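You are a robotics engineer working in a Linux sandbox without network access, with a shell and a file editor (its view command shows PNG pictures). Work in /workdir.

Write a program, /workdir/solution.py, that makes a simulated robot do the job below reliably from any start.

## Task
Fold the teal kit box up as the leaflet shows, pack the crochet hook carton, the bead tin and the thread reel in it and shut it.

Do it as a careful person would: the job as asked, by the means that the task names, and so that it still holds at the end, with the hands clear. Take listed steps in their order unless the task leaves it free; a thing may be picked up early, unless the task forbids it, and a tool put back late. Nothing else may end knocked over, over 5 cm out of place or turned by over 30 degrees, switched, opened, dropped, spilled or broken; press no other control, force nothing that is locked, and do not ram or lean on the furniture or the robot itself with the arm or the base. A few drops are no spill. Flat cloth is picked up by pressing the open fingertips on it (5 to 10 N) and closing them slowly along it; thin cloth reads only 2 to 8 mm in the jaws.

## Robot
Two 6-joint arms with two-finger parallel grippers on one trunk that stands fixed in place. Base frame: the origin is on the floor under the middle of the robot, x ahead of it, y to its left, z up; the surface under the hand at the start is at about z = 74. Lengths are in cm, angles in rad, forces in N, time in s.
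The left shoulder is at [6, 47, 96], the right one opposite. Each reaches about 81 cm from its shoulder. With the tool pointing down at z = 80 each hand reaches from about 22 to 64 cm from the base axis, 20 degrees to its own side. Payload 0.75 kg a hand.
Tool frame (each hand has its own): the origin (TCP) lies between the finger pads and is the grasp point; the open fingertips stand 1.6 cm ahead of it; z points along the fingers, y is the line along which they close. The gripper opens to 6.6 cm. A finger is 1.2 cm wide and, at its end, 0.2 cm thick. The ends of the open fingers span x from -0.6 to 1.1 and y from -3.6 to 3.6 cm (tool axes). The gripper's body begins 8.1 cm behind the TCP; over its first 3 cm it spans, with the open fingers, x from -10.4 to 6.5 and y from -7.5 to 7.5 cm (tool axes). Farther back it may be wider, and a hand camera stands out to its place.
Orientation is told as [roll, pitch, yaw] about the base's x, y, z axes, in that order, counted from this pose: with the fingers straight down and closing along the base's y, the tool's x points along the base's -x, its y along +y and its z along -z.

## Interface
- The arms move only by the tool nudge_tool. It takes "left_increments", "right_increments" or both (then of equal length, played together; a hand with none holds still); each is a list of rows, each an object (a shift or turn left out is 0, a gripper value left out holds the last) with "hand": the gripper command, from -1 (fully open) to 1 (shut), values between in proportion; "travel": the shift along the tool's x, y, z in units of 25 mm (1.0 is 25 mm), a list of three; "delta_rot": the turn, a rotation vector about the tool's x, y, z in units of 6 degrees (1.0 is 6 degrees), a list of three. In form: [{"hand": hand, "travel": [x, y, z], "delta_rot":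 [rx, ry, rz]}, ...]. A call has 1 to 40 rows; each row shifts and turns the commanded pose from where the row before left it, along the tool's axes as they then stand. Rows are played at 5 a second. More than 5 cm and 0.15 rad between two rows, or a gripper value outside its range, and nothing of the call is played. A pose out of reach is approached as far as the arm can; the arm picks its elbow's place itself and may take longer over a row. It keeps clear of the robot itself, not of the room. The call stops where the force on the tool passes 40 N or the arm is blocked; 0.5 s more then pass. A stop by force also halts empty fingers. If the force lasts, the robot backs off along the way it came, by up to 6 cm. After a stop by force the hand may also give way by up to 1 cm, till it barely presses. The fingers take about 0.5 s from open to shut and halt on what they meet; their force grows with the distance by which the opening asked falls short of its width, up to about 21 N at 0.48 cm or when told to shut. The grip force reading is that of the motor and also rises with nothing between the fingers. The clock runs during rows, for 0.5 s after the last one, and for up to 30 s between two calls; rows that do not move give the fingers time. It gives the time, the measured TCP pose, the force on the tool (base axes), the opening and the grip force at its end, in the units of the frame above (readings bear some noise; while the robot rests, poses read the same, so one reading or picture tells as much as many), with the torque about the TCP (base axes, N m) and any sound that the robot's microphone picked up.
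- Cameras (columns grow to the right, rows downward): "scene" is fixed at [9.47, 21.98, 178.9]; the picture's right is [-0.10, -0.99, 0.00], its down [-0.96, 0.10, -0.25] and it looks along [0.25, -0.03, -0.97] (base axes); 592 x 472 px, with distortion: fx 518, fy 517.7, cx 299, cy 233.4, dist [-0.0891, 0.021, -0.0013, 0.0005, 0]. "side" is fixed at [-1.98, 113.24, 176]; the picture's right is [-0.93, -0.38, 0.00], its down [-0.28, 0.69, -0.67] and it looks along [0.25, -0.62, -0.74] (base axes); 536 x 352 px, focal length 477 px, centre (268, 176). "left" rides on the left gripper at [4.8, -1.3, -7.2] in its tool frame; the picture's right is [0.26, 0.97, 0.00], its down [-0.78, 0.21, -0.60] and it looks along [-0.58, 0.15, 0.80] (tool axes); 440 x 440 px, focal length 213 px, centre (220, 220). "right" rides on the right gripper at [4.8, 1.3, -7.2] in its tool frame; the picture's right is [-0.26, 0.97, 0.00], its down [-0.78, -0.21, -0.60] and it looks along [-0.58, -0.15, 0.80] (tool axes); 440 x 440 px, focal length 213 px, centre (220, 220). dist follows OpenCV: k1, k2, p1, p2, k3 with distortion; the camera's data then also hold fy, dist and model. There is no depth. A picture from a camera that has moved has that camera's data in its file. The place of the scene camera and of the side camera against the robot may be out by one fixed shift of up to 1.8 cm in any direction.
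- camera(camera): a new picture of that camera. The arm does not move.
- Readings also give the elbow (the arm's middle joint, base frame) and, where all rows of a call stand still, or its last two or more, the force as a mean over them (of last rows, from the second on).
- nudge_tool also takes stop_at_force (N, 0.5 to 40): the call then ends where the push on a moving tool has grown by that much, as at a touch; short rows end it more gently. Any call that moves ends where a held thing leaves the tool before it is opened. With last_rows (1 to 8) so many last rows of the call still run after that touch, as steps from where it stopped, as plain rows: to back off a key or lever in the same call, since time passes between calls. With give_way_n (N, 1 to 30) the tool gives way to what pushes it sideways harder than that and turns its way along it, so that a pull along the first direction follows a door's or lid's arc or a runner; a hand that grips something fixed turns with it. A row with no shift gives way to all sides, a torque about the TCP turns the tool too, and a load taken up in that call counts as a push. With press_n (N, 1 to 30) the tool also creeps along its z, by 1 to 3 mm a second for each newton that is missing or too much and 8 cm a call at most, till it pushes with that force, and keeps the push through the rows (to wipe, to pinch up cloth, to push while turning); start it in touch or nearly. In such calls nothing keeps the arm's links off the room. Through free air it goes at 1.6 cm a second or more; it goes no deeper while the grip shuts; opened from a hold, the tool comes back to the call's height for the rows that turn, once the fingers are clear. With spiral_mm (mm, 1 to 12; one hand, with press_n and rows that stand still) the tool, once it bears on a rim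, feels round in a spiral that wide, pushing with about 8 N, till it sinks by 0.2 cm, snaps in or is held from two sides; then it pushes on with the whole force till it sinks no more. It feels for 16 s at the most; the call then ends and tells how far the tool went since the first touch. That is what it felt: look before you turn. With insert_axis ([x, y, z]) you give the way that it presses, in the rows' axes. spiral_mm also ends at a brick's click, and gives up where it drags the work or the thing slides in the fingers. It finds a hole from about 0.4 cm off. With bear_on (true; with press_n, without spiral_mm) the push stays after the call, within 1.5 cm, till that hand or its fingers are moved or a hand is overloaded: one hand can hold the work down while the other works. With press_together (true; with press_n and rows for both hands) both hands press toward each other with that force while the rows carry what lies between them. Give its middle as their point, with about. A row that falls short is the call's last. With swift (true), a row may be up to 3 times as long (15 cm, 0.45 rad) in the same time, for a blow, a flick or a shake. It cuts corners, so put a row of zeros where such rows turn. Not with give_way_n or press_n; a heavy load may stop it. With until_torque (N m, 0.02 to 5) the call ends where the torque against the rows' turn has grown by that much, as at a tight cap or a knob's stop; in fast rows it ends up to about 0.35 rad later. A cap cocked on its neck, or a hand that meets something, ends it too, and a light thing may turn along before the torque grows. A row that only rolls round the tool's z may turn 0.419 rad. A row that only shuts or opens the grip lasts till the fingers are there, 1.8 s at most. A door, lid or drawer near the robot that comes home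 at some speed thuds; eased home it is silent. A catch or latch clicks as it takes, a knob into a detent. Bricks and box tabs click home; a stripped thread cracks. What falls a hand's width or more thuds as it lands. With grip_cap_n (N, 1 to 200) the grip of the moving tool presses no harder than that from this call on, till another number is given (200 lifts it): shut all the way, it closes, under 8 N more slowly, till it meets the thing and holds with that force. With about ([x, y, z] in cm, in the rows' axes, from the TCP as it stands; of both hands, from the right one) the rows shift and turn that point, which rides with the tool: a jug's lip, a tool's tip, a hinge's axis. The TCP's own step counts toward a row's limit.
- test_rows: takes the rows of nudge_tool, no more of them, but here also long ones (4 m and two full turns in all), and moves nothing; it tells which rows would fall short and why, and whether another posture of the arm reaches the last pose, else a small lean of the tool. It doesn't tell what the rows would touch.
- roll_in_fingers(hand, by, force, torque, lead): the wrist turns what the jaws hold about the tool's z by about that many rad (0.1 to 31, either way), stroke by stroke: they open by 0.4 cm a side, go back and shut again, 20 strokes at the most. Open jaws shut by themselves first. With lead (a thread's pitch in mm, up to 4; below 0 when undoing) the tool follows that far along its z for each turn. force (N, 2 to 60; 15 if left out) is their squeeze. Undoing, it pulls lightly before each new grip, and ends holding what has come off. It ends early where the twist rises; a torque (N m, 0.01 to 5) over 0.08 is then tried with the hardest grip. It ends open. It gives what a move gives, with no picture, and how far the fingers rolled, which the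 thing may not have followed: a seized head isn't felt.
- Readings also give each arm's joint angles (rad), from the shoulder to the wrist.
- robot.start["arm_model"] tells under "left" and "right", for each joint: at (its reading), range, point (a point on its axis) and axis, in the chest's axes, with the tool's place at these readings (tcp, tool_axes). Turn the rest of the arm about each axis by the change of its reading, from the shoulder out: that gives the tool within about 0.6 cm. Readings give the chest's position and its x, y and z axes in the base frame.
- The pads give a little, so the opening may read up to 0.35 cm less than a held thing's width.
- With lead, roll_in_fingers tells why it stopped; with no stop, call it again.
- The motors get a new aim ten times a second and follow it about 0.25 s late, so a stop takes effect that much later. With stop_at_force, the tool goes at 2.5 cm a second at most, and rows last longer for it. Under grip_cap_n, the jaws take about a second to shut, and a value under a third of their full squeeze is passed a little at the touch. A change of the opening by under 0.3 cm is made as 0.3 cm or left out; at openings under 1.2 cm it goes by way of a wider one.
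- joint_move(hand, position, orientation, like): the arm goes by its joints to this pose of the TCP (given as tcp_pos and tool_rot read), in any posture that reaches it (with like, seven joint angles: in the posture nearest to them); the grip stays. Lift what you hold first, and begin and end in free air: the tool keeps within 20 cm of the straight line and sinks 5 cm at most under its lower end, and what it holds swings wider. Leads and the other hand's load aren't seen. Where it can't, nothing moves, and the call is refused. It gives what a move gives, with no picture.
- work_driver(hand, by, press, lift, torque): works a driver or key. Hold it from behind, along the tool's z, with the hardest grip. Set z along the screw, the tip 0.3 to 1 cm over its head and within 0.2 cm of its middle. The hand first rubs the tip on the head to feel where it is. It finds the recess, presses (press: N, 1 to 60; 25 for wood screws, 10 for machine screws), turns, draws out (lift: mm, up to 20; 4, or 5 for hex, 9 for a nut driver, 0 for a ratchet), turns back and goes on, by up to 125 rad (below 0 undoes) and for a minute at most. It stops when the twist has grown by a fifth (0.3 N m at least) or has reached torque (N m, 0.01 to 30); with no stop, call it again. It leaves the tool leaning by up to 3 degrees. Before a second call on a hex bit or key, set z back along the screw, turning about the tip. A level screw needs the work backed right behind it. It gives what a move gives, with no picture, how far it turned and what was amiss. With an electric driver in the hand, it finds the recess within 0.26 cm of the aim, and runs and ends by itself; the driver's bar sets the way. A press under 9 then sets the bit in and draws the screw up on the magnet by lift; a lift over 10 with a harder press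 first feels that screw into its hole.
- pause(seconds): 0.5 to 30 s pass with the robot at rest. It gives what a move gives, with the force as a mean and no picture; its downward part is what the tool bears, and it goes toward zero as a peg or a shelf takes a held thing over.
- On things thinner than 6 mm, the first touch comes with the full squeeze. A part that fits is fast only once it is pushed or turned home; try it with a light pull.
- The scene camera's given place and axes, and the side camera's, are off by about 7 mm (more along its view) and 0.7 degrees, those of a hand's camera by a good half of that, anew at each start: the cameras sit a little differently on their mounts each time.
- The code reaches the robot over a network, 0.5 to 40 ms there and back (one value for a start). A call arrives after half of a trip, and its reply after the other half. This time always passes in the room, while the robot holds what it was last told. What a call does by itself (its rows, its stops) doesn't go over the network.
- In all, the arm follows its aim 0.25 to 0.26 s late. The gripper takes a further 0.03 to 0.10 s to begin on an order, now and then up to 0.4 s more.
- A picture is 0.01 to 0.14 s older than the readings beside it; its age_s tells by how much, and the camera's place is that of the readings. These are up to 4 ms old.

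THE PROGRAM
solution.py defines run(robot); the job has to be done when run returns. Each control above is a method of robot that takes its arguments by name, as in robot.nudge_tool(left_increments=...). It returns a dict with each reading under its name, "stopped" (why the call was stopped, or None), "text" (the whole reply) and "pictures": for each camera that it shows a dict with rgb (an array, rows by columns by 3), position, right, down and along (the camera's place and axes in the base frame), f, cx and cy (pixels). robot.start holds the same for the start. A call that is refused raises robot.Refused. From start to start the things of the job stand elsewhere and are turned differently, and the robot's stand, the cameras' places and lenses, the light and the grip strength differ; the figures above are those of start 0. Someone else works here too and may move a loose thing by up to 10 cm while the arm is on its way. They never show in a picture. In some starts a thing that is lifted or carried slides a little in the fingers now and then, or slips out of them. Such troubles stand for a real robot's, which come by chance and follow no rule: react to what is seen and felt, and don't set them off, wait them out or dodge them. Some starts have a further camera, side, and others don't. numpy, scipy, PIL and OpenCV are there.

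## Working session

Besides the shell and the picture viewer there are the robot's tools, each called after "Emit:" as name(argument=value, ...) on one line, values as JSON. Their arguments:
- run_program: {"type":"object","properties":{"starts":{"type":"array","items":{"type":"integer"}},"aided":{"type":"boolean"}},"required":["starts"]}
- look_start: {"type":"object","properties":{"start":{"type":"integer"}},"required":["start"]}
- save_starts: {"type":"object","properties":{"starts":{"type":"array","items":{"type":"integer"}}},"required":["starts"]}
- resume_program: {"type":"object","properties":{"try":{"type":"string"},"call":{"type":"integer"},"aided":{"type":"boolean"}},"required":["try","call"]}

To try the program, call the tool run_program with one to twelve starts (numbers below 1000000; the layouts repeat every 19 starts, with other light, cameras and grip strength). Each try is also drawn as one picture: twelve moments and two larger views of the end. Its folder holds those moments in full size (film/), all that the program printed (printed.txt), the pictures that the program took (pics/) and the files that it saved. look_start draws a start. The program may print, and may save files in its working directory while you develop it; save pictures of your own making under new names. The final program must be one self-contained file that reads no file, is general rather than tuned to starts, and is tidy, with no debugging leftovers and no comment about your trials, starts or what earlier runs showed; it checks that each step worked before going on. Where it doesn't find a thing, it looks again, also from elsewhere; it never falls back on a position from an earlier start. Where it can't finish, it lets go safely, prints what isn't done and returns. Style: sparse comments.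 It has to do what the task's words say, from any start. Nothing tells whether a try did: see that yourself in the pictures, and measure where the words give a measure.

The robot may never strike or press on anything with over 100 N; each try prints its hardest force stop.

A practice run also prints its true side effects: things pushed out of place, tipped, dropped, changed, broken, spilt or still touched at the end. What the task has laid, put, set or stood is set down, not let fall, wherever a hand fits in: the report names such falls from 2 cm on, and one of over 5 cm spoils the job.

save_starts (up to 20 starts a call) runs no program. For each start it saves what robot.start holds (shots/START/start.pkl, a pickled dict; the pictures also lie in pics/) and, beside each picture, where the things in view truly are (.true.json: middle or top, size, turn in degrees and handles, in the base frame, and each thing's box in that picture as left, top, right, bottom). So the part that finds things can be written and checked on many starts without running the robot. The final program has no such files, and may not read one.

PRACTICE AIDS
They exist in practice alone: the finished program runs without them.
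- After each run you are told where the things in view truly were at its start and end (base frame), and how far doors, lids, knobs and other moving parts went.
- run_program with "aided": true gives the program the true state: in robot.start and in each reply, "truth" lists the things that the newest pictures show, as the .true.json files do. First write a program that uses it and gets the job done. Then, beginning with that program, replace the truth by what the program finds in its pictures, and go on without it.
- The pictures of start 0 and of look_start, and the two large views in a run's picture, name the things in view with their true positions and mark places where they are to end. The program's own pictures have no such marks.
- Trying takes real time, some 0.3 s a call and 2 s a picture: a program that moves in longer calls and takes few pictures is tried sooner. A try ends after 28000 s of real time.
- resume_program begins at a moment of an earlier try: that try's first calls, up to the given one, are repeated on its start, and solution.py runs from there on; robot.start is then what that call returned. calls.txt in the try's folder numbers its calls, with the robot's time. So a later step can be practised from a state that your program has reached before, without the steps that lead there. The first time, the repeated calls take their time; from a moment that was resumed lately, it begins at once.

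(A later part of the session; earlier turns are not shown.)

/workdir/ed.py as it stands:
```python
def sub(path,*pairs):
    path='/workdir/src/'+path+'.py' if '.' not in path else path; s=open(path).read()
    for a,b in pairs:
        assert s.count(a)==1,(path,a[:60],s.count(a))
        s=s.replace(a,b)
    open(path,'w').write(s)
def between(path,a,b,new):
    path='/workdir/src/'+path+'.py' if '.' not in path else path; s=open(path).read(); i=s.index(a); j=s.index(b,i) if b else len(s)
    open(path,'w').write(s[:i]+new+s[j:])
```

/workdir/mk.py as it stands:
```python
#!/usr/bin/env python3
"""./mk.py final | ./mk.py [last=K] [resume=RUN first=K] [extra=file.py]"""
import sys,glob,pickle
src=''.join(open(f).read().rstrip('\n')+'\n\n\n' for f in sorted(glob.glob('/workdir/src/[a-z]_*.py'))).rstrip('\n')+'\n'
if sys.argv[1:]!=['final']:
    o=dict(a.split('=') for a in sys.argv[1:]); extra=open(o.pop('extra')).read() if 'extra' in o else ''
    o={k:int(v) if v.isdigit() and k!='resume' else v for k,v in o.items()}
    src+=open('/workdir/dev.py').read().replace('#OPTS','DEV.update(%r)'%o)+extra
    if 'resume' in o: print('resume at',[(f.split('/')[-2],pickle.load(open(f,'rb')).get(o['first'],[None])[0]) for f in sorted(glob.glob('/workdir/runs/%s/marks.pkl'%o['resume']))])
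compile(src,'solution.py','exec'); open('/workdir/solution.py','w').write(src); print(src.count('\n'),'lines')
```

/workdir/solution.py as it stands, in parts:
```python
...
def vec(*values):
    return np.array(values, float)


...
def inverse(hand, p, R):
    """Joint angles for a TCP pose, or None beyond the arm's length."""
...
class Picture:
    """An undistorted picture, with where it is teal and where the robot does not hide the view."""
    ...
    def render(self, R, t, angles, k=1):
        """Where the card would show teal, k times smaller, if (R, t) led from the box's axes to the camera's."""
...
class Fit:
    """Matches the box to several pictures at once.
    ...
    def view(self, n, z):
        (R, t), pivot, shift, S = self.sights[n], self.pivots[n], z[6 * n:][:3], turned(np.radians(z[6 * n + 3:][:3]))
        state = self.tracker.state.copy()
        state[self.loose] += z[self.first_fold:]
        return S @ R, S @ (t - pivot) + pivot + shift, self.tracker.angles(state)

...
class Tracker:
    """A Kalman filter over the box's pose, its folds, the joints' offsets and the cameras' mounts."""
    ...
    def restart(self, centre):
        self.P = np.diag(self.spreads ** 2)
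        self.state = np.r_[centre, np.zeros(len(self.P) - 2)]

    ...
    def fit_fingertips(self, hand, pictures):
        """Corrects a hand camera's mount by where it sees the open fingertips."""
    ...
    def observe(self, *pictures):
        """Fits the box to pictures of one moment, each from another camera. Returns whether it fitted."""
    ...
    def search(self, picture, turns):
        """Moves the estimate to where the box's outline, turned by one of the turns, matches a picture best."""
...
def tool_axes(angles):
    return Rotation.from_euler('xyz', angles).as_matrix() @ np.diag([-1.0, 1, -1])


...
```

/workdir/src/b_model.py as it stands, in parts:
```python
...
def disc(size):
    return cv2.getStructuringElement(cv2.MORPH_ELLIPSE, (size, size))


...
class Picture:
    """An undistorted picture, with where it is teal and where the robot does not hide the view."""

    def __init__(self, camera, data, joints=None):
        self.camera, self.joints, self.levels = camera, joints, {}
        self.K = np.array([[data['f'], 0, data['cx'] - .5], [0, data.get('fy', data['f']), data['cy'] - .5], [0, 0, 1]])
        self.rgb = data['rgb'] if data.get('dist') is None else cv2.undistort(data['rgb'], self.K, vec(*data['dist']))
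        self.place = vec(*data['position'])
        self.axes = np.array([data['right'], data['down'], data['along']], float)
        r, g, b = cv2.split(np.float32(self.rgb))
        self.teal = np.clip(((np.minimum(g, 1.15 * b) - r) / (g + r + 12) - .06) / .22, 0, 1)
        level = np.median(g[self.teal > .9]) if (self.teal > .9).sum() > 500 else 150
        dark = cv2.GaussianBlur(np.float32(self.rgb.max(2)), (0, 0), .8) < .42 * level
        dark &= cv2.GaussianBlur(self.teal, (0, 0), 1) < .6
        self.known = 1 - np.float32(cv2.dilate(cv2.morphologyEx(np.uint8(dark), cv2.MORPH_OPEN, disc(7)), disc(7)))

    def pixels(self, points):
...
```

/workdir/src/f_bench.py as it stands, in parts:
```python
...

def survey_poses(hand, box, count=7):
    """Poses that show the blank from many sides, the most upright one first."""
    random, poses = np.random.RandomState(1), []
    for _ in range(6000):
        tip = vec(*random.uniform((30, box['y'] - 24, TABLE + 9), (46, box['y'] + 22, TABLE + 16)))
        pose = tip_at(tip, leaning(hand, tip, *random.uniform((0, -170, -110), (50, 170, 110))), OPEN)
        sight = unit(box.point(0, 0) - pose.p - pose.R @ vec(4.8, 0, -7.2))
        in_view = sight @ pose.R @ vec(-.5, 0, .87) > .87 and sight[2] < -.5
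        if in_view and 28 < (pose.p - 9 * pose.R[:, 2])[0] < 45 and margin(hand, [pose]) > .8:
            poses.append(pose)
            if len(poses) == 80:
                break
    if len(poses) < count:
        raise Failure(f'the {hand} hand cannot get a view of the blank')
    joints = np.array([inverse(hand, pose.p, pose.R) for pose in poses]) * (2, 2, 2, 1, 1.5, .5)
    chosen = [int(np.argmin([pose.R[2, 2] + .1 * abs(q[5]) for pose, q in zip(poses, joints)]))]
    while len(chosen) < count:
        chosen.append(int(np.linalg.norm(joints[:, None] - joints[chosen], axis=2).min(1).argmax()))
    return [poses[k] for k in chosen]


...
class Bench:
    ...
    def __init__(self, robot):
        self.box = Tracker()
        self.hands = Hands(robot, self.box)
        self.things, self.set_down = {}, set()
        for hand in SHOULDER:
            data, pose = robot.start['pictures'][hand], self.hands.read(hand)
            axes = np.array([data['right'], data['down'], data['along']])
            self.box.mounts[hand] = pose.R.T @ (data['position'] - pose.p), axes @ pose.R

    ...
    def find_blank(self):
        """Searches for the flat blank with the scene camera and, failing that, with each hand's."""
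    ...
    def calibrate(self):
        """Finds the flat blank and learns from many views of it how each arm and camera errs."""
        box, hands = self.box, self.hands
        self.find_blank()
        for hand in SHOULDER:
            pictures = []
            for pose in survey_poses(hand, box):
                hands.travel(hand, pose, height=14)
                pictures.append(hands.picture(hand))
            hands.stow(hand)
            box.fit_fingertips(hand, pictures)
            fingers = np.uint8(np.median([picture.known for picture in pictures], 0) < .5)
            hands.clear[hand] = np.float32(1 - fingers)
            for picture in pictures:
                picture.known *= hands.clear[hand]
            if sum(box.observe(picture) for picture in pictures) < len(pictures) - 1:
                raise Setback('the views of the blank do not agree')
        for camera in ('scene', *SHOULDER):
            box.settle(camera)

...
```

```bash
cd /workdir && cat > replay_cal.py <<'EOF'
"""replay_cal.py RUN [first] [sol]: replays the calibration fits of a run offline."""
import sys, json, glob, os, pickle, importlib.util, numpy as np, cv2
from PIL import Image
def load(path):
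    spec = importlib.util.spec_from_file_location('sol', path); m = importlib.util.module_from_spec(spec); spec.loader.exec_module(m); return m
def data(f):
    d = json.load(open(f[:-4] + '.json')); d['rgb'] = np.array(Image.open(f).convert('RGB')); return d
def pics(run):
    fs = sorted(glob.glob(f'runs/{run}/pics/*.png'), key=lambda f: int(os.path.basename(f).split('_')[0]))
    return [f for f in fs if not os.path.basename(f).startswith('000')]
def mounts(S):
    st = pickle.load(open('shots/128/start.pkl', 'rb'))
    out = {}
    for hand in S.SHOULDER:
        d = st['pictures'][hand]; p = S.vec(*st[hand + '_tcp_pos']); R = S.tool_axes(st[hand + '_tool_rot'])
        out[hand] = R.T @ (d['position'] - p), np.array([d['right'], d['down'], d['along']]) @ R
    return out
def picture(S, box, f):
    d = data(f); cam = os.path.basename(f)[:-4].split('_')[1]
    q = None
    if cam in S.SHOULDER:
        place, axes = box.mounts[cam]
        R = np.array([d['right'], d['down'], d['along']]).T @ axes
        q = S.inverse(cam, np.array(d['position']) - R @ place, R)
    return S.Picture(cam, d, q)
if __name__ == '__main__':
    S = load(sys.argv[3] if len(sys.argv) > 3 else 'solution.py')
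    fs = pics(sys.argv[1])[int(sys.argv[2]):]
    box = S.Tracker(); box.mounts = mounts(S)
    misfit = S.Fit.misfit; tiles = []
    def noisy(self):
        m = misfit(self); print('   misfit', m.round(3))
        p = self.pictures[0]; model = p.render(*self.view(0, self.z))
        im = p.rgb[..., ::-1].copy(); t = np.uint8(np.dstack([p.teal * 255 * p.known + 60 * (1 - p.known)] * 3))
        for i in (im, t): cv2.drawContours(i, cv2.findContours(np.uint8(model > .5), cv2.RETR_LIST, cv2.CHAIN_APPROX_NONE)[0], -1, (0, 0, 255), 1)
        tiles.append(np.vstack([cv2.resize(i, (330, 330)) for i in (im, t)]))
        return m
    S.Fit.misfit = noisy
    scene = picture(S, box, fs[0]); box.restart(S.FOLDING_PLACE); box.search(scene, range(-80, 81, 4)); print(box.observe(scene), box.state[:3])
    ps = [picture(S, box, f) for f in fs[1:8]]; hand = ps[0].camera
    box.fit_fingertips(hand, ps)
    clear = np.float32(1 - np.uint8(np.median([p.known for p in ps], 0) < .5))
    for p in ps:
        p.known *= clear
        print(box.observe(p), box.state[:3].round(2), box.state[box.index[hand]].round(1))
    while len(tiles) % 4: tiles.append(tiles[0] * 0)
    cv2.imwrite('/tmp/m.png', np.vstack([np.hstack(tiles[i:i + 4]) for i in range(0, len(tiles), 4)]))
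EOF
python3 replay_cal.py 075_start128 0 2>&1 | cut -c1-170 | head -30
```

```text
   misfit [0.002 0.    0.565]
True [32.18959708 15.91029663 21.65245939]
   misfit [0.024 0.07  4.451]
True [33.77 16.18 21.83] [-1.2 -0.1  0.3  3.6  0.8  1.6 -0.7 -0.2 -0.2  0.  -0.1  0.4]
   misfit [1.160e-01 4.000e-03 9.934e+00]
True [34.25 15.19 22.11] [-1.7  0.5 -0.5  3.7  0.2  0.6 -0.7 -0.2 -0.3 -0.3 -0.   0.4]
   misfit [ 0.03  0.08 11.1 ]
True [33.93 15.17 22.52] [-2.5  0.2 -0.1  4.  -0.1 -1.3 -0.7 -0.2 -0.3 -0.2 -0.   0.5]
   misfit [0.011 0.006 4.805]
True [34.01 15.37 22.36] [-2.2  0.3 -0.3  4.3  0.2 -1.2 -0.7 -0.2 -0.3 -0.2  0.1  0.5]
   misfit [1.000e-03 9.000e-03 2.394e+00]
True [34.11 15.36 22.3 ] [-2.1  0.2 -0.4  4.2  0.1 -1.  -0.7 -0.2 -0.3 -0.3  0.1  0.5]
   misfit [8.2000e-02 2.0000e-03 2.1039e+01]
True [33.96 15.44 22.19] [-1.8 -0.   0.4  3.7 -0.2  0.1 -0.7 -0.2 -0.4 -0.1  0.1  0.5]
   misfit [2.2000e-02 3.0000e-03 1.2228e+01]
True [33.98 15.44 22.1 ] [-1.6 -0.1  0.5  3.7 -0.4  0.3 -0.7 -0.2 -0.4 -0.2  0.2  0.5]
```

```bash
cd /workdir && cp /tmp/m.png /tmp/m0.png; for k in 8 16 24 32; do echo "== $k"; python3 replay_cal.py 075_start128 $k 2>&1 | grep -v "^   " | cut -c1-130; done; ls runs/075_start128/pics/*.png | sed 's/.*\///' | tr '\n' ' '
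```

```text
== 8
True [32.16007706 15.89776495 21.65431305]
False [32.16 15.9  21.65] [ 0.   0.   0.   0.   0.   0.  -0.7 -0.2 -0.2 -0.  -0.   0.5]
False [32.16 15.9  21.65] [ 0.   0.   0.   0.   0.   0.  -0.7 -0.2 -0.2 -0.  -0.   0.5]
True [32.29 15.98 21.33] [ 0.7  1.3  1.5 -0.8  3.5 -7.3 -0.7 -0.2 -0.2  0.  -0.1  0.5]
False [32.29 15.98 21.33] [ 0.7  1.3  1.5 -0.8  3.5 -7.3 -0.7 -0.2 -0.2  0.  -0.1  0.5]
False [32.29 15.98 21.33] [ 0.7  1.3  1.5 -0.8  3.5 -7.3 -0.7 -0.2 -0.2  0.  -0.1  0.5]
False [32.29 15.98 21.33] [ 0.7  1.3  1.5 -0.8  3.5 -7.3 -0.7 -0.2 -0.2  0.  -0.1  0.5]
False [32.29 15.98 21.33] [ 0.7  1.3  1.5 -0.8  3.5 -7.3 -0.7 -0.2 -0.2  0.  -0.1  0.5]
== 16
True [32.20645484 15.88579021 21.66401628]
False [32.21 15.89 21.66] [ 0.   0.   0.   0.   0.   0.  -0.7 -0.2 -0.2 -0.  -0.   0.5]
False [32.21 15.89 21.66] [ 0.   0.   0.   0.   0.   0.  -0.7 -0.2 -0.2 -0.  -0.   0.5]
True [32.27 16.63 21.42] [ 0.3  1.7  1.6 -0.4  3.3 -7.  -0.7 -0.2 -0.2  0.1 -0.1  0.5]
False [32.27 16.63 21.42] [ 0.3  1.7  1.6 -0.4  3.3 -7.  -0.7 -0.2 -0.2  0.1 -0.1  0.5]
False [32.27 16.63 21.42] [ 0.3  1.7  1.6 -0.4  3.3 -7.  -0.7 -0.2 -0.2  0.1 -0.1  0.5]
False [32.27 16.63 21.42] [ 0.3  1.7  1.6 -0.4  3.3 -7.  -0.7 -0.2 -0.2  0.1 -0.1  0.5]
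False [32.27 16.63 21.42] [ 0.3  1.7  1.6 -0.4  3.3 -7.  -0.7 -0.2 -0.2  0.1 -0.1  0.5]
== 24
True [32.20748887 15.9061852  21.67845425]
False [32.21 15.91 21.68] [ 0.   0.   0.   0.   0.   0.  -0.7 -0.2 -0.2 -0.  -0.   0.5]
False [32.21 15.91 21.68] [ 0.   0.   0.   0.   0.   0.  -0.7 -0.2 -0.2 -0.  -0.   0.5]
True [33.03 16.13 21.29] [ 0.5  1.1  1.5 -0.6  3.  -8.3 -0.7 -0.2 -0.2  0.  -0.1  0.5]
False [33.03 16.13 21.29] [ 0.5  1.1  1.5 -0.6  3.  -8.3 -0.7 -0.2 -0.2  0.  -0.1  0.5]
False [33.03 16.13 21.29] [ 0.5  1.1  1.5 -0.6  3.  -8.3 -0.7 -0.2 -0.2  0.  -0.1  0.5]
False [33.03 16.13 21.29] [ 0.5  1.1  1.5 -0.6  3.  -8.3 -0.7 -0.2 -0.2  0.  -0.1  0.5]
False [33.03 16.13 21.29] [ 0.5  1.1  1.5 -0.6  3.  -8.3 -0.7 -0.2 -0.2  0.  -0.1  0.5]
== 32
True [32.18736635 15.92431366 21.65547997]
False [32.19 15.92 21.66] [ 0.   0.   0.   0.   0.   0.  -0.7 -0.2 -0.2 -0.  -0.   0.5]
False [32.19 15.92 21.66] [ 0.   0.   0.   0.   0.   0.  -0.7 -0.2 -0.2 -0.  -0.   0.5]
True [30.92 16.65 21.45] [ 0.8  0.4  1.   0.9  5.8 -8.1 -0.7 -0.2 -0.2  0.1 -0.1  0.5]
False [30.92 16.65 21.45] [ 0.8  0.4  1.   0.9  5.8 -8.1 -0.7 -0.2 -0.2  0.1 -0.1  0.5]
False [30.92 16.65 21.45] [ 0.8  0.4  1.   0.9  5.8 -8.1 -0.7 -0.2 -0.2  0.1 -0.1  0.5]
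False [30.92 16.65 21.45] [ 0.8  0.4  1.   0.9  5.8 -8.1 -0.7 -0.2 -0.2  0.1 -0.1  0.5]
False [30.92 16.65 21.45] [ 0.8  0.4  1.   0.9  5.8 -8.1 -0.7 -0.2 -0.2  0.1 -0.1  0.5]
000_left.png 000_right.png 000_scene.png 000_side.png 004_scene.png 006_left.png 009_left.png 012_left.png 016_left.png 020_left.png 025_left.png 027_left.png 033_scene.png 035_left.png 038_left.png 041_left.png 045_left.png 049_left.png 053_left.png 056_left.png 062_scene.png 064_left.png 066_left.png 069_left.png 073_left.png 077_left.png 081_left.png 083_left.png 089_scene.png 091_left.png 093_left.png 096_left.png 100_left.png 104_left.png 108_left.png 110_left.png 116_scene.png 118_left.png 120_left.png 122_left.png 126_left.png 130_left.png 133_left.png 136_left.png 
```

```bash
cd /workdir && python3 replay_cal.py 075_start128 8 2>&1 | cut -c1-130 | head -16; cat shots/128/pics/000_scene.true.json | head -c 400
```

```text
   misfit [0.002 0.    0.574]
True [32.16007706 15.89776495 21.65431305]
   misfit [2.8000e-02 1.9400e-01 8.0747e+01]
False [32.16 15.9  21.65] [ 0.   0.   0.   0.   0.   0.  -0.7 -0.2 -0.2 -0.  -0.   0.5]
   misfit [6.00000e-02 1.36000e-01 1.56477e+02]
False [32.16 15.9  21.65] [ 0.   0.   0.   0.   0.   0.  -0.7 -0.2 -0.2 -0.  -0.   0.5]
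   misfit [ 0.025  0.103 13.852]
True [32.29 15.98 21.33] [ 0.7  1.3  1.5 -0.8  3.5 -7.3 -0.7 -0.2 -0.2  0.  -0.1  0.5]
   misfit [1.500e-02 2.490e-01 6.576e+01]
False [32.29 15.98 21.33] [ 0.7  1.3  1.5 -0.8  3.5 -7.3 -0.7 -0.2 -0.2  0.  -0.1  0.5]
   misfit [6.0000e-03 1.9100e-01 1.2524e+01]
False [32.29 15.98 21.33] [ 0.7  1.3  1.5 -0.8  3.5 -7.3 -0.7 -0.2 -0.2  0.  -0.1  0.5]
   misfit [ 0.095  0.256 35.313]
False [32.29 15.98 21.33] [ 0.7  1.3  1.5 -0.8  3.5 -7.3 -0.7 -0.2 -0.2  0.  -0.1  0.5]
   misfit [2.5000e-02 2.4400e-01 8.8774e+01]
False [32.29 15.98 21.33] [ 0.7  1.3  1.5 -0.8  3.5 -7.3 -0.7 -0.2 -0.2  0.  -0.1  0.5]
{"time_s": 0.0, "things": [{"name": "teal kit box", "centre": [34.4, 15.1, 74.1], "size": [17.2, 16.9, 0.2], "yaw": 22.0, "tilt": 0, "foot_top_z": [74.0, 74.2], "box": [195, 217, 328, 348]}, {"name": "crochet hook carton", "centre": [45.4, -18.4, 74.8], "size": [14.0, 2.6, 1.7], "yaw": 8.0, "tilt": 0, "foot_top_z": [74.0, 75.7], "box": [388, 137, 437, 206]}, {"name": "teal kit box inside", "top": 
```

View /tmp/m.png

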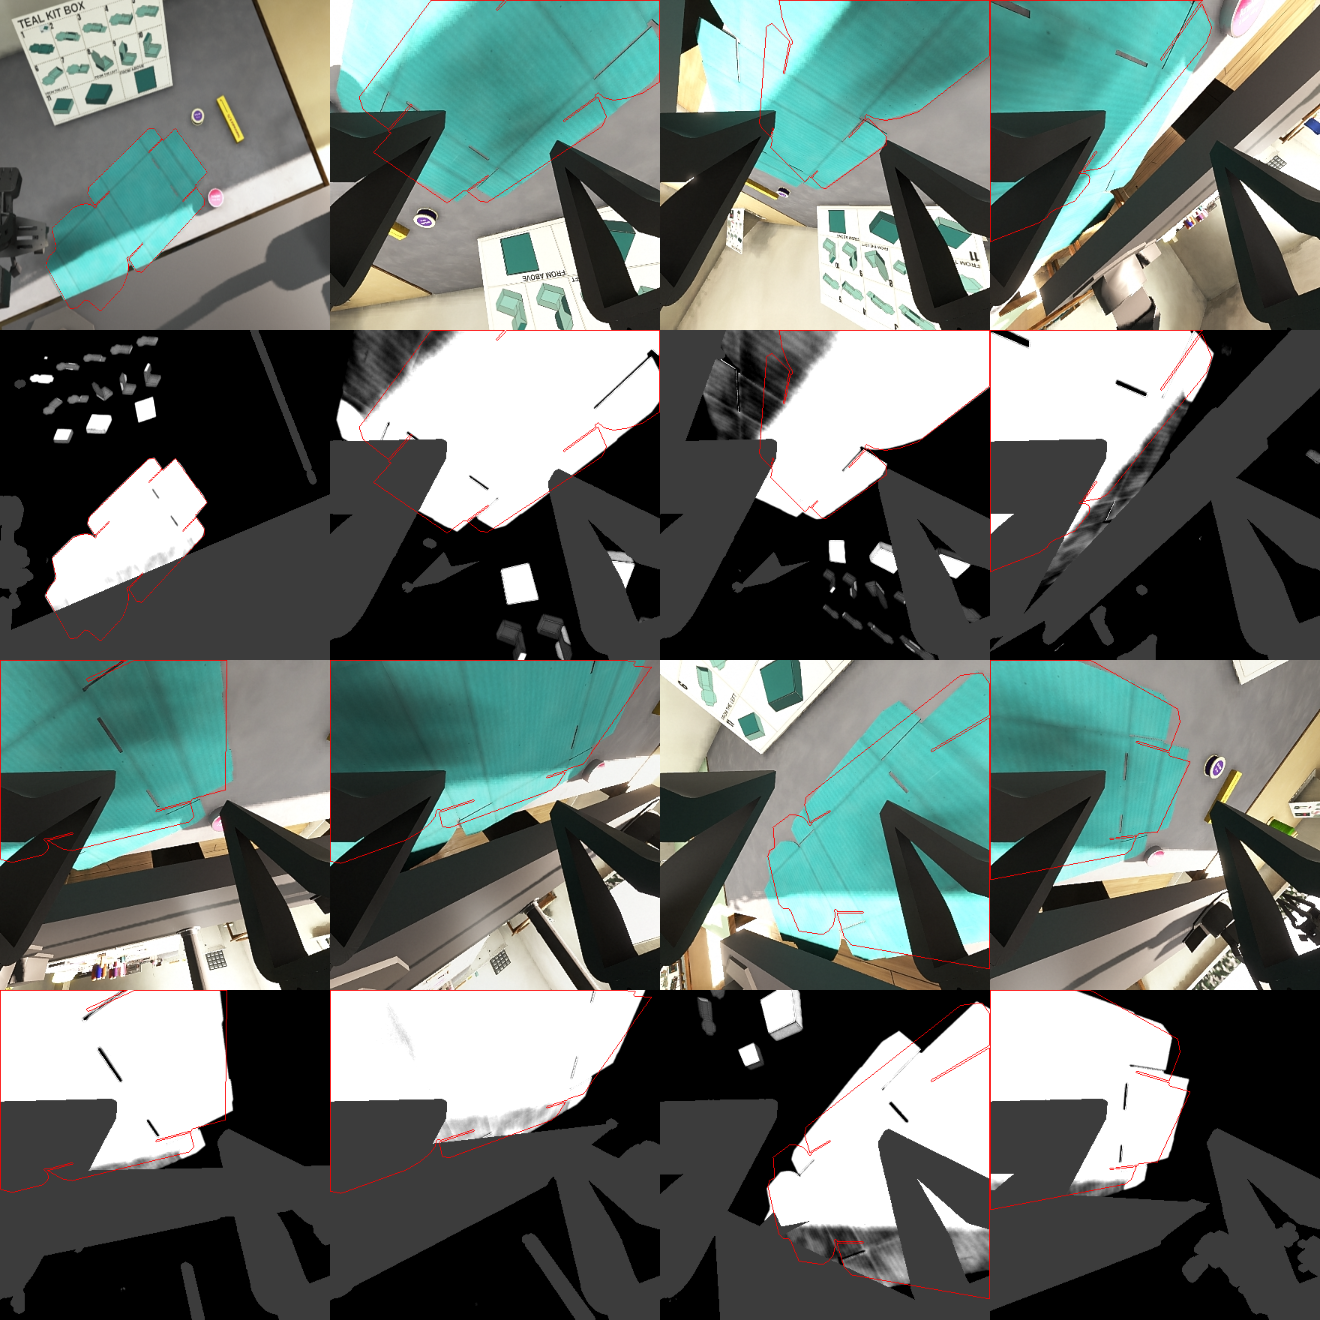

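```bash
cd /workdir && cat src/d_items.py | sed -n 1,56p | cut -c1-170; grep -n "def note_things" -A42 src/f_bench.py | cut -c1-170; grep -n "\.teal\|\.rgb" src/*.py | cut -c1-140
```

```text
# ---------------------------------------------------------------- the things to pack

# hues and size of the coloured part seen from above, its height, and the thing's length and width
Kind = namedtuple('Kind', 'hues size level length width')
KINDS = {'tin': Kind((318, 356), (4.3, 4.3), 1.8, 4.9, 4.9),
         'reel': Kind((250, 295), (2.7, 2.7), 1.8, 4.2, 4.2),
         'carton': Kind((38, 66), (14.3, 3.3), .85, 14, 2.6)}
THICKNESS = 1.75
Spot = namedtuple('Spot', 'xy heading')


def sightings(name, picture, eye):
    """Patches of the thing's colour and size that stand out from their ground, as (misfit, spot), best first."""
    kind, plan, found = KINDS[name], Plan((14, -46), (76, 60), 6), []
    hsv = cv2.cvtColor(np.float32(cv2.GaussianBlur(picture.rgb, (0, 0), .6)), cv2.COLOR_RGB2HSV)

    def coloured(least, slack):
        image = cv2.inRange(hsv, (kind.hues[0] - slack, least, 35), (kind.hues[1] + slack, 1, 255))
        return np.uint8(plan.of(picture, image, *eye, kind.level) > 127)

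    for least, bridged in ((.23, 7), (.38, 7), (.23, 1), (.3, 3)):
        faint, patches = coloured(.65 * least, 10), cv2.morphologyEx(coloured(least, 0), cv2.MORPH_CLOSE, disc(bridged))
        for contour in cv2.findContours(patches, cv2.RETR_EXTERNAL, cv2.CHAIN_APPROX_NONE)[0]:
            points = np.float32(contour[:, 0, ::-1] / plan.per_cm + plan.low)
            middle, sides, heading = cv2.minAreaRect(points)
            if min(sides) < 1.2 or cv2.contourArea(points) < .55 * np.prod(sides):
                continue
            misfit = np.hypot(*np.log((np.sort(sides)[::-1] + .2) / kind.size) * (1, .4 if name == 'carton' else 1))
            rim, inside = (cv2.drawContours(np.zeros_like(faint), [contour], 0, 1, width) for width in (20, -1))
            if misfit < .45 and faint[(rim > 0) & (cv2.dilate(inside, disc(11)) == 0)].mean() < .35:
                found.append((misfit, Spot(vec(*middle), heading + 90 * (sides[1] > sides[0]))))
    return sorted(found, key=lambda sighting: sighting[0])


def spine(name, spot):
    """Points along a thing's middle, half its width from its outline."""
    reach = (KINDS[name].length - KINDS[name].width) / 2
    return spot.xy + np.outer(np.linspace(-reach, reach, int(reach) + 1), polar(spot.heading))


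def underside(name, spot, grasp):
    """The rim of a thing's underside in the axes of the hand that takes it."""
    rim = [vec(*(xy + KINDS[name].width / 2 * polar(a)), TABLE) for xy in spine(name, spot) for a in range(0, 360, 45)]
    return (np.array(rim) - grasp.p) @ grasp.R


def room(points, name, spot):
    """The least distance from points on the table to a thing."""
    return np.linalg.norm(points[:, None] - spine(name, spot), axis=2).min() - KINDS[name].width / 2


def grip_axes(heading, tilt):
    """Tool axes with level jaws that close across the heading."""
    return about(UP, heading) @ frame(vec(sin(tilt), 0, -cos(tilt)), vec(0, 1, 0))


195:    def note_things(self, picture, names=KINDS, misfit=.3):
196-        """Takes down where a picture shows the things. Returns the names of those it shows."""
197-        shown = set()
198-        for name in names:
199-            before = self.things[name].xy if name in self.things else PACKING_PLACE
200-            seen = [(m + np.linalg.norm(spot.xy - before) / 150, spot)
201-                    for m, spot in sightings(name, picture, self.box.eye(picture)) if m < misfit]
202-            if seen:
203-                self.things[name] = min(seen, key=lambda sighting: sighting[0])[1]
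204-                shown.add(name)
205-        return shown
206-
207-    def find_things(self, names=KINDS):
208-        """Looks over the table, from more places if need be, till all the things named are seen."""
209-        self.stow_both()
210-        missing = set(names) - self.note_things(self.hands.picture('scene'), names, .35)
211-        for hand, x, y in (('right', 42, -12), ('right', 50, -24), ('right', 34, -26), ('right', 38, 2), ('left', 46, 8)):
212-            for pose in list(viewpoints(hand, vec(x, y, TABLE), 24))[:bool(missing)]:
213-                self.hands.stow('left' if hand == 'right' else 'right')
214-                self.hands.travel(hand, pose, height=16)
215-                missing -= self.note_things(self.hands.picture(hand), missing)
216-        if missing:
217-            raise Setback(f'the {" and the ".join(missing)} cannot be seen')
218-
219-    def look_closely(self, hand, name):
220-        # less strictly at last, for a thing that leans on another
221-        for misfit in (.2, .2, .45):
222-            for pose in list(viewpoints(hand, vec(*self.things[name].xy, TABLE + 1), 12))[:3]:
223-                before = self.things[name].xy
224-                self.hands.travel(hand, pose)
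225-                if self.note_things(self.hands.picture(hand), [name], misfit):
226-                    if np.linalg.norm(self.things[name].xy - before) < 4:
227-                        return
228-                    break
229-            else:
230-                self.find_things([name])
231-        raise Setback(f'the {name} cannot be seen from close by')
232-
233-    def others(self, name):
234-        return [(other, spot) for other, spot in self.things.items() if other != name]
235-
236-    def grip(self, hand, name, there):
237-        return grips(hand, name, self.things[name], there, Relief(self.box, self.others(name)))
src/b_model.py:98:        self.rgb = data['rgb'] if data.get('dist') is None else cv2.undistort(data['rgb'], self.K, vec(*data['dist']))
src/b_model.py:101:        r, g, b = cv2.split(np.float32(self.rgb))
src/b_model.py:102:        self.teal = np.clip(((np.minimum(g, 1.15 * b) - r) / (g + r + 12) - .06) / .22, 0, 1)
src/b_model.py:103:        level = np.median(g[self.teal > .9]) if (self.teal > .9).sum() > 500 else 150
src/b_model.py:104:        dark = cv2.GaussianBlur(np.float32(self.rgb.max(2)), (0, 0), .8) < .42 * level
src/b_model.py:105:        dark &= cv2.GaussianBlur(self.teal, (0, 0), 1) < .6
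src/b_model.py:126:        size = np.array(self.teal.shape) // k
src/b_model.py:152:                           for image in (self.teal * self.known, self.known))
src/b_model.py:162:        return ((inside * (self.teal < .3)).sum() / (inside.sum() + 300),
src/b_model.py:163:                (fringe * (self.teal > .7)).sum() / (fringe.sum() + 300))
src/c_track.py:184:        gray = np.float32(np.percentile([p.rgb.max(2) for p in pictures], 70, axis=0))
src/c_track.py:243:        found = plan.of(picture, (1.4 * picture.teal - .4) * picture.known, *eye)
src/d_items.py:15:    hsv = cv2.cvtColor(np.float32(cv2.GaussianBlur(picture.rgb, (0, 0), .6)), cv2.COLOR_RGB2HSV)
```

```bash
cd /workdir && cat > t_glare.py <<'EOF'
import glob, os, numpy as np, cv2, sys
from multiprocessing import Pool
def one(d):
    out = []
    for f in glob.glob(d + '/pics/*.png')[::3]:
        if 'side' in f: continue
        b, g, r = cv2.split(np.float32(cv2.imread(f)))
        teal = np.clip(((np.minimum(g, 1.15 * b) - r) / (g + r + 12) - .06) / .22, 0, 1)
        washed = (g > 235) & (np.minimum(g, b) - r > 20) & (teal < .7)
        washed = cv2.erode(np.uint8(washed), np.ones((5, 5)))
        out.append((int(washed.sum()), f))
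    out.sort(reverse=True)
    return (out[0][0], np.mean([o[0] > 500 for o in out]), out[0][1]) if out else (0, 0, d)
if __name__ == '__main__':
    seen = {}
    for d in sorted(glob.glob('runs/0[3-9]*_start*')): seen[d.split('start')[1]] = d
    with Pool(4) as p: res = p.map(one, list(seen.values()))
    res.sort(reverse=True)
    print(len(res))
    for r in res[:22]: print(r[0], round(r[1], 2), r[2])
EOF
nproc; timeout 550 python3 t_glare.py | cut -c1-120
```

```text
2
123
15909 0.6 runs/075_start128/pics/093_left.png
2939 0.14 runs/075_start131/pics/547_right.png
831 0.03 runs/075_start122/pics/510_left.png
699 0.01 runs/070_start100/pics/649_right.png
501 0.01 runs/075_start132/pics/549_left.png
364 0.0 runs/071_start105/pics/182_left.png
361 0.0 runs/052_start3/pics/149_left.png
269 0.0 runs/075_start129/pics/198_left.png
249 0.0 runs/074_start116/pics/014_left.png
249 0.0 runs/052_start14/pics/678_right.png
235 0.0 runs/065_start64/pics/194_left.png
195 0.0 runs/053_start10/pics/000_right.png
147 0.0 runs/060_start47/pics/212_right.png
120 0.0 runs/056_start34/pics/669_left.png
113 0.0 runs/056_start36/pics/709_right.png
80 0.0 runs/053_start12/pics/032_right.png
77 0.0 runs/060_start40/pics/196_left.png
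52 0.0 runs/063_start48/pics/741_right.png
51 0.0 runs/064_start52/pics/227_right.png
45 0.0 runs/064_start55/pics/101_left.png
36 0.0 runs/071_start103/pics/586_scene.png
28 0.0 runs/053_start11/pics/094_right.png
```

```bash
cd /workdir && python3 - <<'EOF'
import cv2, numpy as np
for f, cut in (('runs/075_start128/pics/093_left.png', [(40, x) for x in range(10, 240, 14)]), ('runs/075_start128/pics/012_left.png', [(200, x) for x in range(150, 290, 7)])):
    im = cv2.imread(f)[..., ::-1]
    print(f, ' '.join(str(tuple(map(int, im[y, x]))).replace(' ', '') for y, x in cut))
fs = ['runs/075_start128/pics/093_left.png', 'runs/075_start128/pics/012_left.png', 'runs/075_start128/pics/025_left.png', 'runs/075_start131/pics/547_right.png', 'runs/075_start122/pics/510_left.png', 'runs/070_start100/pics/649_right.png', 'runs/075_start132/pics/549_left.png', 'runs/071_start105/pics/182_left.png']
ims = [cv2.resize(cv2.imread(f), (390, 390)) for f in fs]
cv2.imwrite('/tmp/m.png', np.vstack([np.hstack(ims[:4]), np.hstack(ims[4:])]))
EOF
```

```text
runs/075_start128/pics/093_left.png (66,85,79) (71,89,83) (20,22,17) (184,255,255) (182,255,255) (211,255,255) (212,254,255) (220,255,255) (219,253,253) (204,255,255) (204,255,255) (208,255,254) (201,254,254) (193,254,255) (169,255,255) (70,158,147) (66,150,139)
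runs/075_start128/pics/012_left.png (81,179,170) (128,228,219) (181,242,238) (196,246,243) (190,247,243) (186,245,241) (170,246,241) (163,243,238) (181,244,239) (116,87,57) (108,80,53) (112,83,58) (119,85,58) (121,85,56) (46,50,45) (46,50,47) (48,51,47) (48,50,47) (49,51,47) (51,53,50)
```

Emit:
save_starts(starts=[200,201,202,203,204,205,206,207,208,209,210,211,212,213,214,215,216,217,218,219])

```text
shots/200: start.pkl, pics/000_scene.true.json, pics/000_right.true.json, pics/000_left.true.json, pics/000_side.true.json
shots/201: start.pkl, pics/000_scene.true.json, pics/000_right.true.json, pics/000_left.true.json, pics/000_side.true.json
shots/202: start.pkl, pics/000_scene.true.json, pics/000_right.true.json, pics/000_left.true.json, pics/000_side.true.json
shots/203: start.pkl, pics/000_scene.true.json, pics/000_right.true.json, pics/000_left.true.json, pics/000_side.true.json
shots/204: start.pkl, pics/000_scene.true.json, pics/000_right.true.json, pics/000_left.true.json, pics/000_side.true.json
shots/205: start.pkl, pics/000_scene.true.json, pics/000_right.true.json, pics/000_left.true.json, pics/000_side.true.json
shots/206: start.pkl, pics/000_scene.true.json, pics/000_right.true.json, pics/000_left.true.json, pics/000_side.true.json
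shots/207: start.pkl, pics/000_scene.true.json, pics/000_right.true.json, pics/000_left.true.json, pics/000_side.true.json
shots/208: start.pkl, pics/000_scene.true.json, pics/000_right.true.json, pics/000_left.true.json, pics/000_side.true.json
shots/209: start.pkl, pics/000_scene.true.json, pics/000_right.true.json, pics/000_left.true.json, pics/000_side.true.json
shots/210: start.pkl, pics/000_scene.true.json, pics/000_right.true.json, pics/000_left.true.json, pics/000_side.true.json
shots/211: start.pkl, pics/000_scene.true.json, pics/000_right.true.json, pics/000_left.true.json, pics/000_side.true.json
shots/212: start.pkl, pics/000_scene.true.json, pics/000_right.true.json, pics/000_left.true.json, pics/000_side.true.json
shots/213: start.pkl, pics/000_scene.true.json, pics/000_right.true.json, pics/000_left.true.json, pics/000_side.true.json
shots/214: start.pkl, pics/000_scene.true.json, pics/000_right.true.json, pics/000_left.true.json, pics/000_side.true.json
shots/215: start.pkl, pics/000_scene.true.json, pics/000_right.true.json, pics/000_left.true.json, pics/000_side.true.json
shots/216: start.pkl, pics/000_scene.true.json, pics/000_right.true.json, pics/000_left.true.json, pics/000_side.true.json
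shots/217: start.pkl, pics/000_scene.true.json, pics/000_right.true.json, pics/000_left.true.json, pics/000_side.true.json
shots/218: start.pkl, pics/000_scene.true.json, pics/000_right.true.json, pics/000_left.true.json, pics/000_side.true.json
shots/219: start.pkl, pics/000_scene.true.json, pics/000_right.true.json, pics/000_left.true.json, pics/000_side.true.json
```

View /tmp/m.png

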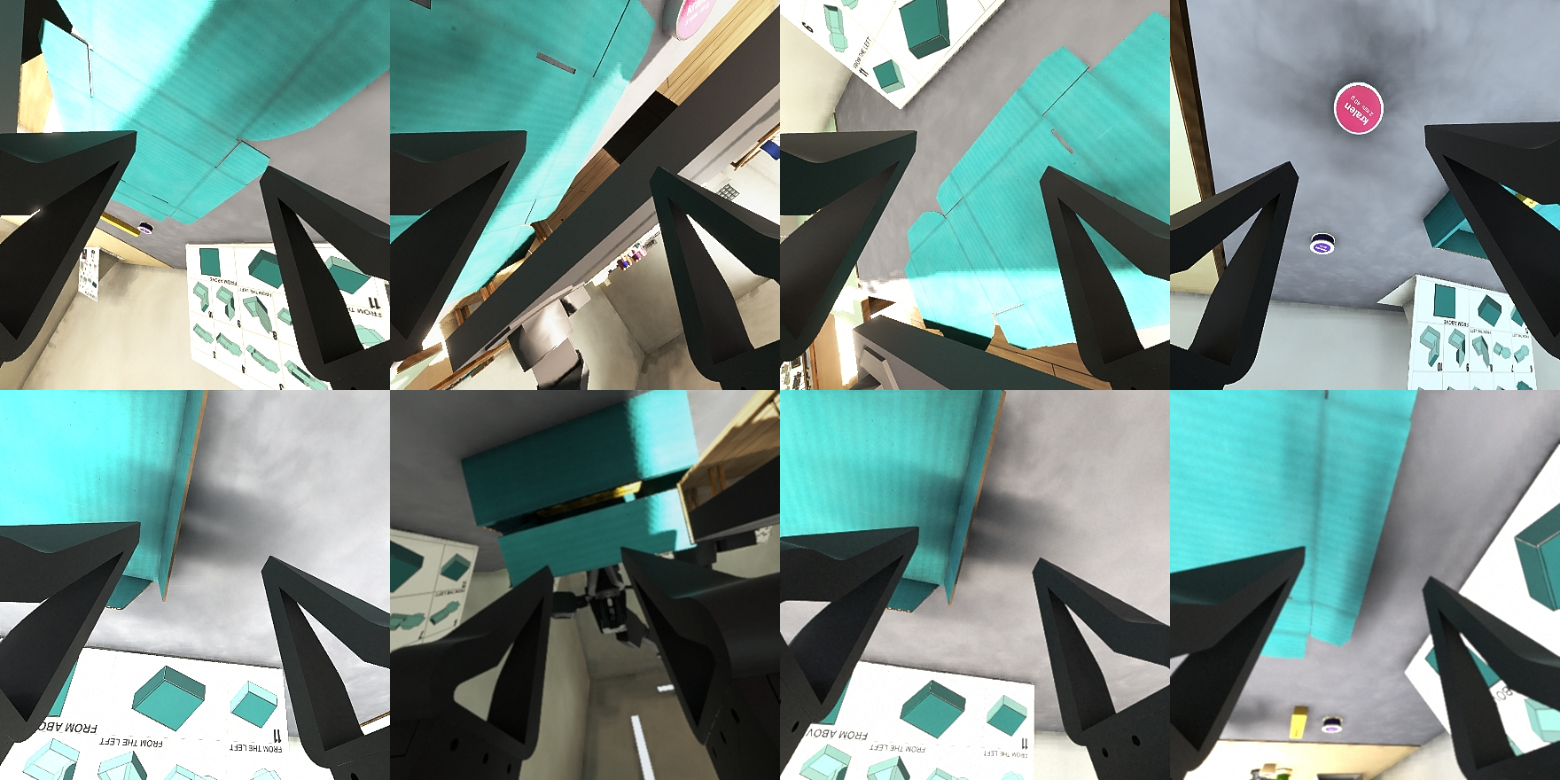

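```bash
cd /workdir && cat > t_ed.py <<'EOF'
from ed import sub
sub('src/b_model.py',
 ('''    """An undistorted picture, with where it is teal and where the robot does not hide the view."""''',
  '''    """An undistorted picture, with where it is teal and where neither the robot nor glare hides the view."""'''),
 ('''        self.known = 1 - np.float32(cv2.dilate(cv2.morphologyEx(np.uint8(dark), cv2.MORPH_OPEN, disc(7)), disc(7)))
''', '''        glare = (np.minimum(g, b) > np.maximum(r + 12, 215)) & (self.teal < .9)
        self.known = 1 - np.float32(cv2.dilate(cv2.morphologyEx(np.uint8(dark | glare), cv2.MORPH_OPEN, disc(7)), disc(7)))
'''))
sub('src/f_bench.py',
 ('def survey_poses(hand, box, count=7):', 'def survey_poses(hand, box, seed, count=7):'),
 ('np.random.RandomState(1), []', 'np.random.RandomState(seed), []'),
 ('self.things, self.set_down = {}, set()', 'self.things, self.set_down, self.surveys = {}, set(), 0'),
 ('''        self.find_blank()
''', '''        self.find_blank()
        self.surveys += 1
'''),
 ('survey_poses(hand, box):', 'survey_poses(hand, box, self.surveys):'))
EOF
PYTHONPATH=. python3 t_ed.py && ./mk.py final && for k in 0 16 24 32 8; do echo "== $k"; python3 replay_cal.py 075_start128 $k 2>&1 | grep -v "^   " | cut -c1-130 | awk '{printf "%s ", $1} END {print $0}'; done
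```

```text
1872 lines
== 0
True True True True True True True True True [34.47 15.48 21.69] [-1.1  0.4  0.   3.7 -0.7  1.8 -0.7 -0.2 -0.2 -0.1 -0.2  0.3]
== 16
True True True True True True True True True [34.3  15.43 21.77] [-1.1  0.3  0.2  3.6 -0.8  1.6 -0.8 -0.2 -0.2 -0.2 -0.2  0.4]
== 24
True True True True True True True True True [34.41 15.43 21.71] [-1.1  0.3  0.1  3.6 -0.7  1.8 -0.8 -0.2 -0.2 -0.1 -0.2  0.3]
== 32
True True True True True True True True True [34.26 15.46 21.78] [-1.1  0.1  0.4  3.6 -0.9  1.8 -0.7 -0.2 -0.2  0.  -0.2  0.3]
== 8
True True True True True True True True True [34.52 15.51 21.68] [-1.   0.3  0.1  3.7 -0.8  1.8 -0.8 -0.2 -0.1 -0.1 -0.2  0.3]
```

View /tmp/m.png

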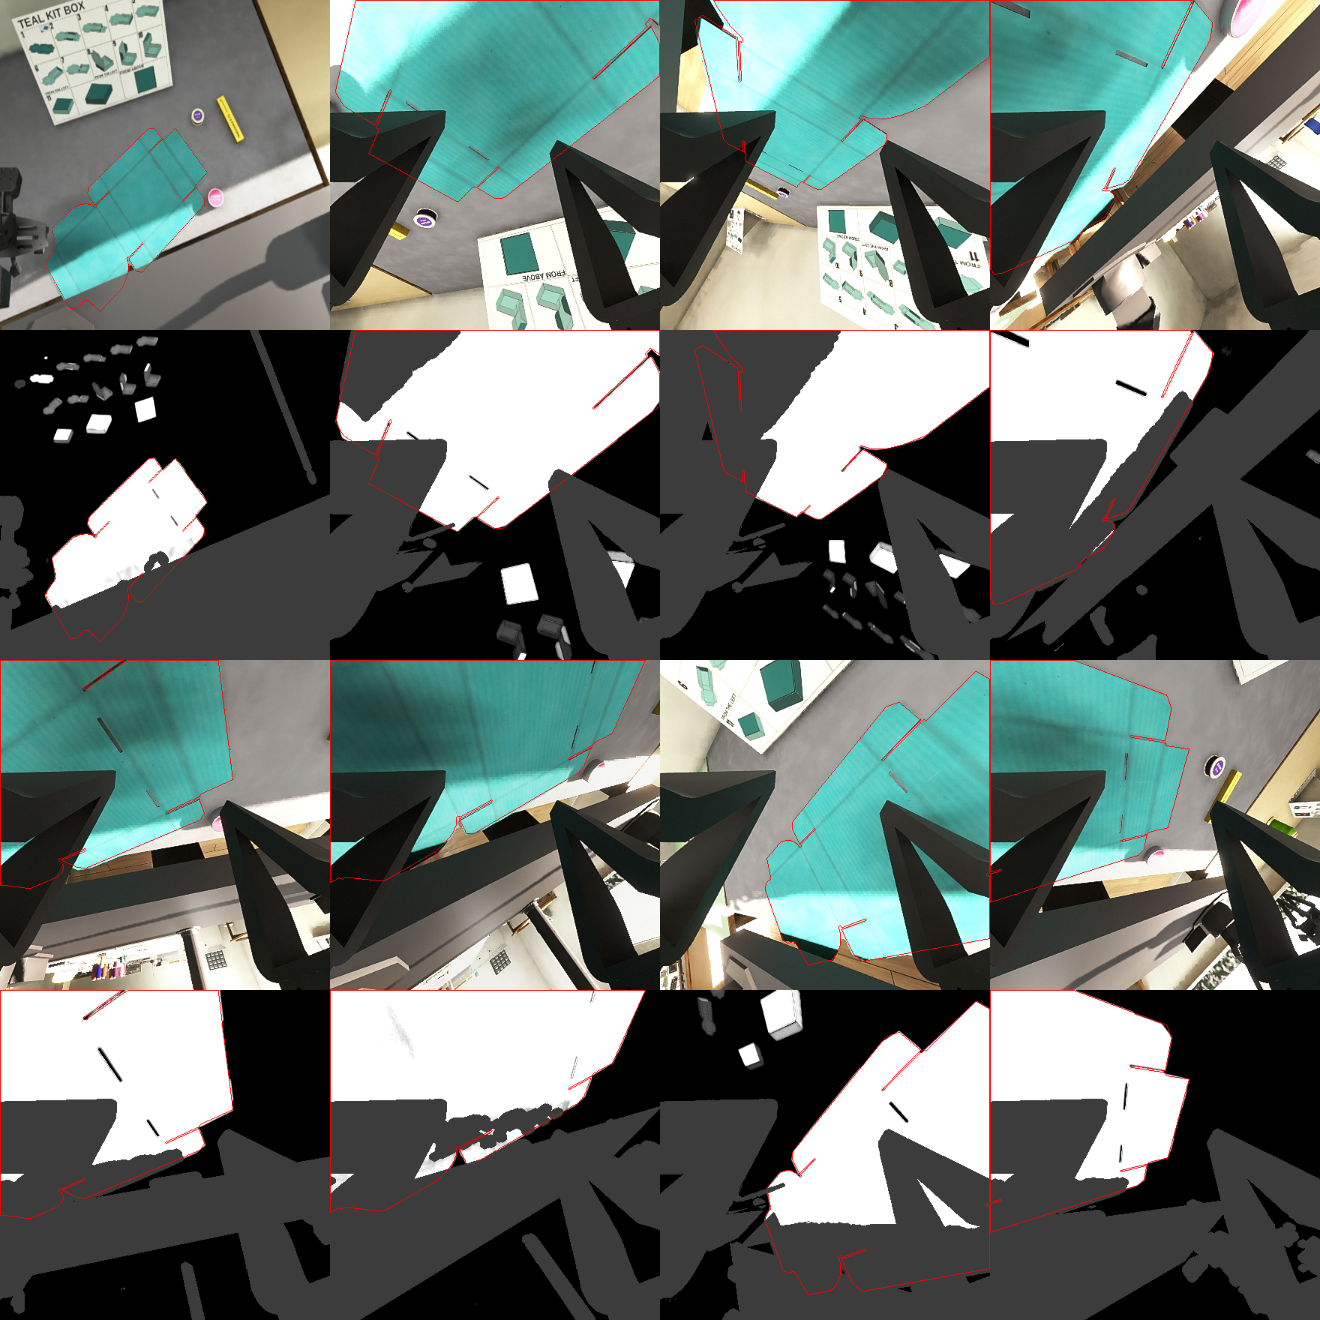

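Emit:
save_starts(starts=[220,221,222,223,224,225,226,227,228,229,230,231,232,233,234,235,236,237,238,239])

```text
shots/220: start.pkl, pics/000_scene.true.json, pics/000_right.true.json, pics/000_left.true.json, pics/000_side.true.json
shots/221: start.pkl, pics/000_scene.true.json, pics/000_right.true.json, pics/000_left.true.json, pics/000_side.true.json
shots/222: start.pkl, pics/000_scene.true.json, pics/000_right.true.json, pics/000_left.true.json, pics/000_side.true.json
shots/223: start.pkl, pics/000_scene.true.json, pics/000_right.true.json, pics/000_left.true.json, pics/000_side.true.json
shots/224: start.pkl, pics/000_scene.true.json, pics/000_right.true.json, pics/000_left.true.json, pics/000_side.true.json
shots/225: start.pkl, pics/000_scene.true.json, pics/000_right.true.json, pics/000_left.true.json, pics/000_side.true.json
shots/226: start.pkl, pics/000_scene.true.json, pics/000_right.true.json, pics/000_left.true.json, pics/000_side.true.json
shots/227: start.pkl, pics/000_scene.true.json, pics/000_right.true.json, pics/000_left.true.json, pics/000_side.true.json
shots/228: start.pkl, pics/000_scene.true.json, pics/000_right.true.json, pics/000_left.true.json, pics/000_side.true.json
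shots/229: start.pkl, pics/000_scene.true.json, pics/000_right.true.json, pics/000_left.true.json, pics/000_side.true.json
shots/230: start.pkl, pics/000_scene.true.json, pics/000_right.true.json, pics/000_left.true.json, pics/000_side.true.json
shots/231: start.pkl, pics/000_scene.true.json, pics/000_right.true.json, pics/000_left.true.json, pics/000_side.true.json
shots/232: start.pkl, pics/000_scene.true.json, pics/000_right.true.json, pics/000_left.true.json, pics/000_side.true.json
shots/233: start.pkl, pics/000_scene.true.json, pics/000_right.true.json, pics/000_left.true.json, pics/000_side.true.json
shots/234: start.pkl, pics/000_scene.true.json, pics/000_right.true.json, pics/000_left.true.json, pics/000_side.true.json
shots/235: start.pkl, pics/000_scene.true.json, pics/000_right.true.json, pics/000_left.true.json, pics/000_side.true.json
shots/236: start.pkl, pics/000_scene.true.json, pics/000_right.true.json, pics/000_left.true.json, pics/000_side.true.json
shots/237: start.pkl, pics/000_scene.true.json, pics/000_right.true.json, pics/000_left.true.json, pics/000_side.true.json
shots/238: start.pkl, pics/000_scene.true.json, pics/000_right.true.json, pics/000_left.true.json, pics/000_side.true.json
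shots/239: start.pkl, pics/000_scene.true.json, pics/000_right.true.json, pics/000_left.true.json, pics/000_side.true.json
```

Emit:
save_starts(starts=[240,241,242,243,244,245,246,247,248,249,250,251,252,253,254,255,256,257,258,259])

```text
shots/240: start.pkl, pics/000_scene.true.json, pics/000_right.true.json, pics/000_left.true.json, pics/000_side.true.json
shots/241: start.pkl, pics/000_scene.true.json, pics/000_right.true.json, pics/000_left.true.json, pics/000_side.true.json
shots/242: start.pkl, pics/000_scene.true.json, pics/000_right.true.json, pics/000_left.true.json, pics/000_side.true.json
shots/243: start.pkl, pics/000_scene.true.json, pics/000_right.true.json, pics/000_left.true.json, pics/000_side.true.json
shots/244: start.pkl, pics/000_scene.true.json, pics/000_right.true.json, pics/000_left.true.json, pics/000_side.true.json
shots/245: start.pkl, pics/000_scene.true.json, pics/000_right.true.json, pics/000_left.true.json, pics/000_side.true.json
shots/246: start.pkl, pics/000_scene.true.json, pics/000_right.true.json, pics/000_left.true.json, pics/000_side.true.json
shots/247: start.pkl, pics/000_scene.true.json, pics/000_right.true.json, pics/000_left.true.json, pics/000_side.true.json
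shots/248: start.pkl, pics/000_scene.true.json, pics/000_right.true.json, pics/000_left.true.json, pics/000_side.true.json
shots/249: start.pkl, pics/000_scene.true.json, pics/000_right.true.json, pics/000_left.true.json, pics/000_side.true.json
shots/250: start.pkl, pics/000_scene.true.json, pics/000_right.true.json, pics/000_left.true.json, pics/000_side.true.json
shots/251: start.pkl, pics/000_scene.true.json, pics/000_right.true.json, pics/000_left.true.json, pics/000_side.true.json
shots/252: start.pkl, pics/000_scene.true.json, pics/000_right.true.json, pics/000_left.true.json, pics/000_side.true.json
shots/253: start.pkl, pics/000_scene.true.json, pics/000_right.true.json, pics/000_left.true.json, pics/000_side.true.json
shots/254: start.pkl, pics/000_scene.true.json, pics/000_right.true.json, pics/000_left.true.json, pics/000_side.true.json
shots/255: start.pkl, pics/000_scene.true.json, pics/000_right.true.json, pics/000_left.true.json, pics/000_side.true.json
shots/256: start.pkl, pics/000_scene.true.json, pics/000_right.true.json, pics/000_left.true.json, pics/000_side.true.json
shots/257: start.pkl, pics/000_scene.true.json, pics/000_right.true.json, pics/000_left.true.json, pics/000_side.true.json
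shots/258: start.pkl, pics/000_scene.true.json, pics/000_right.true.json, pics/000_left.true.json, pics/000_side.true.json
shots/259: start.pkl, pics/000_scene.true.json, pics/000_right.true.json, pics/000_left.true.json, pics/000_side.true.json
```

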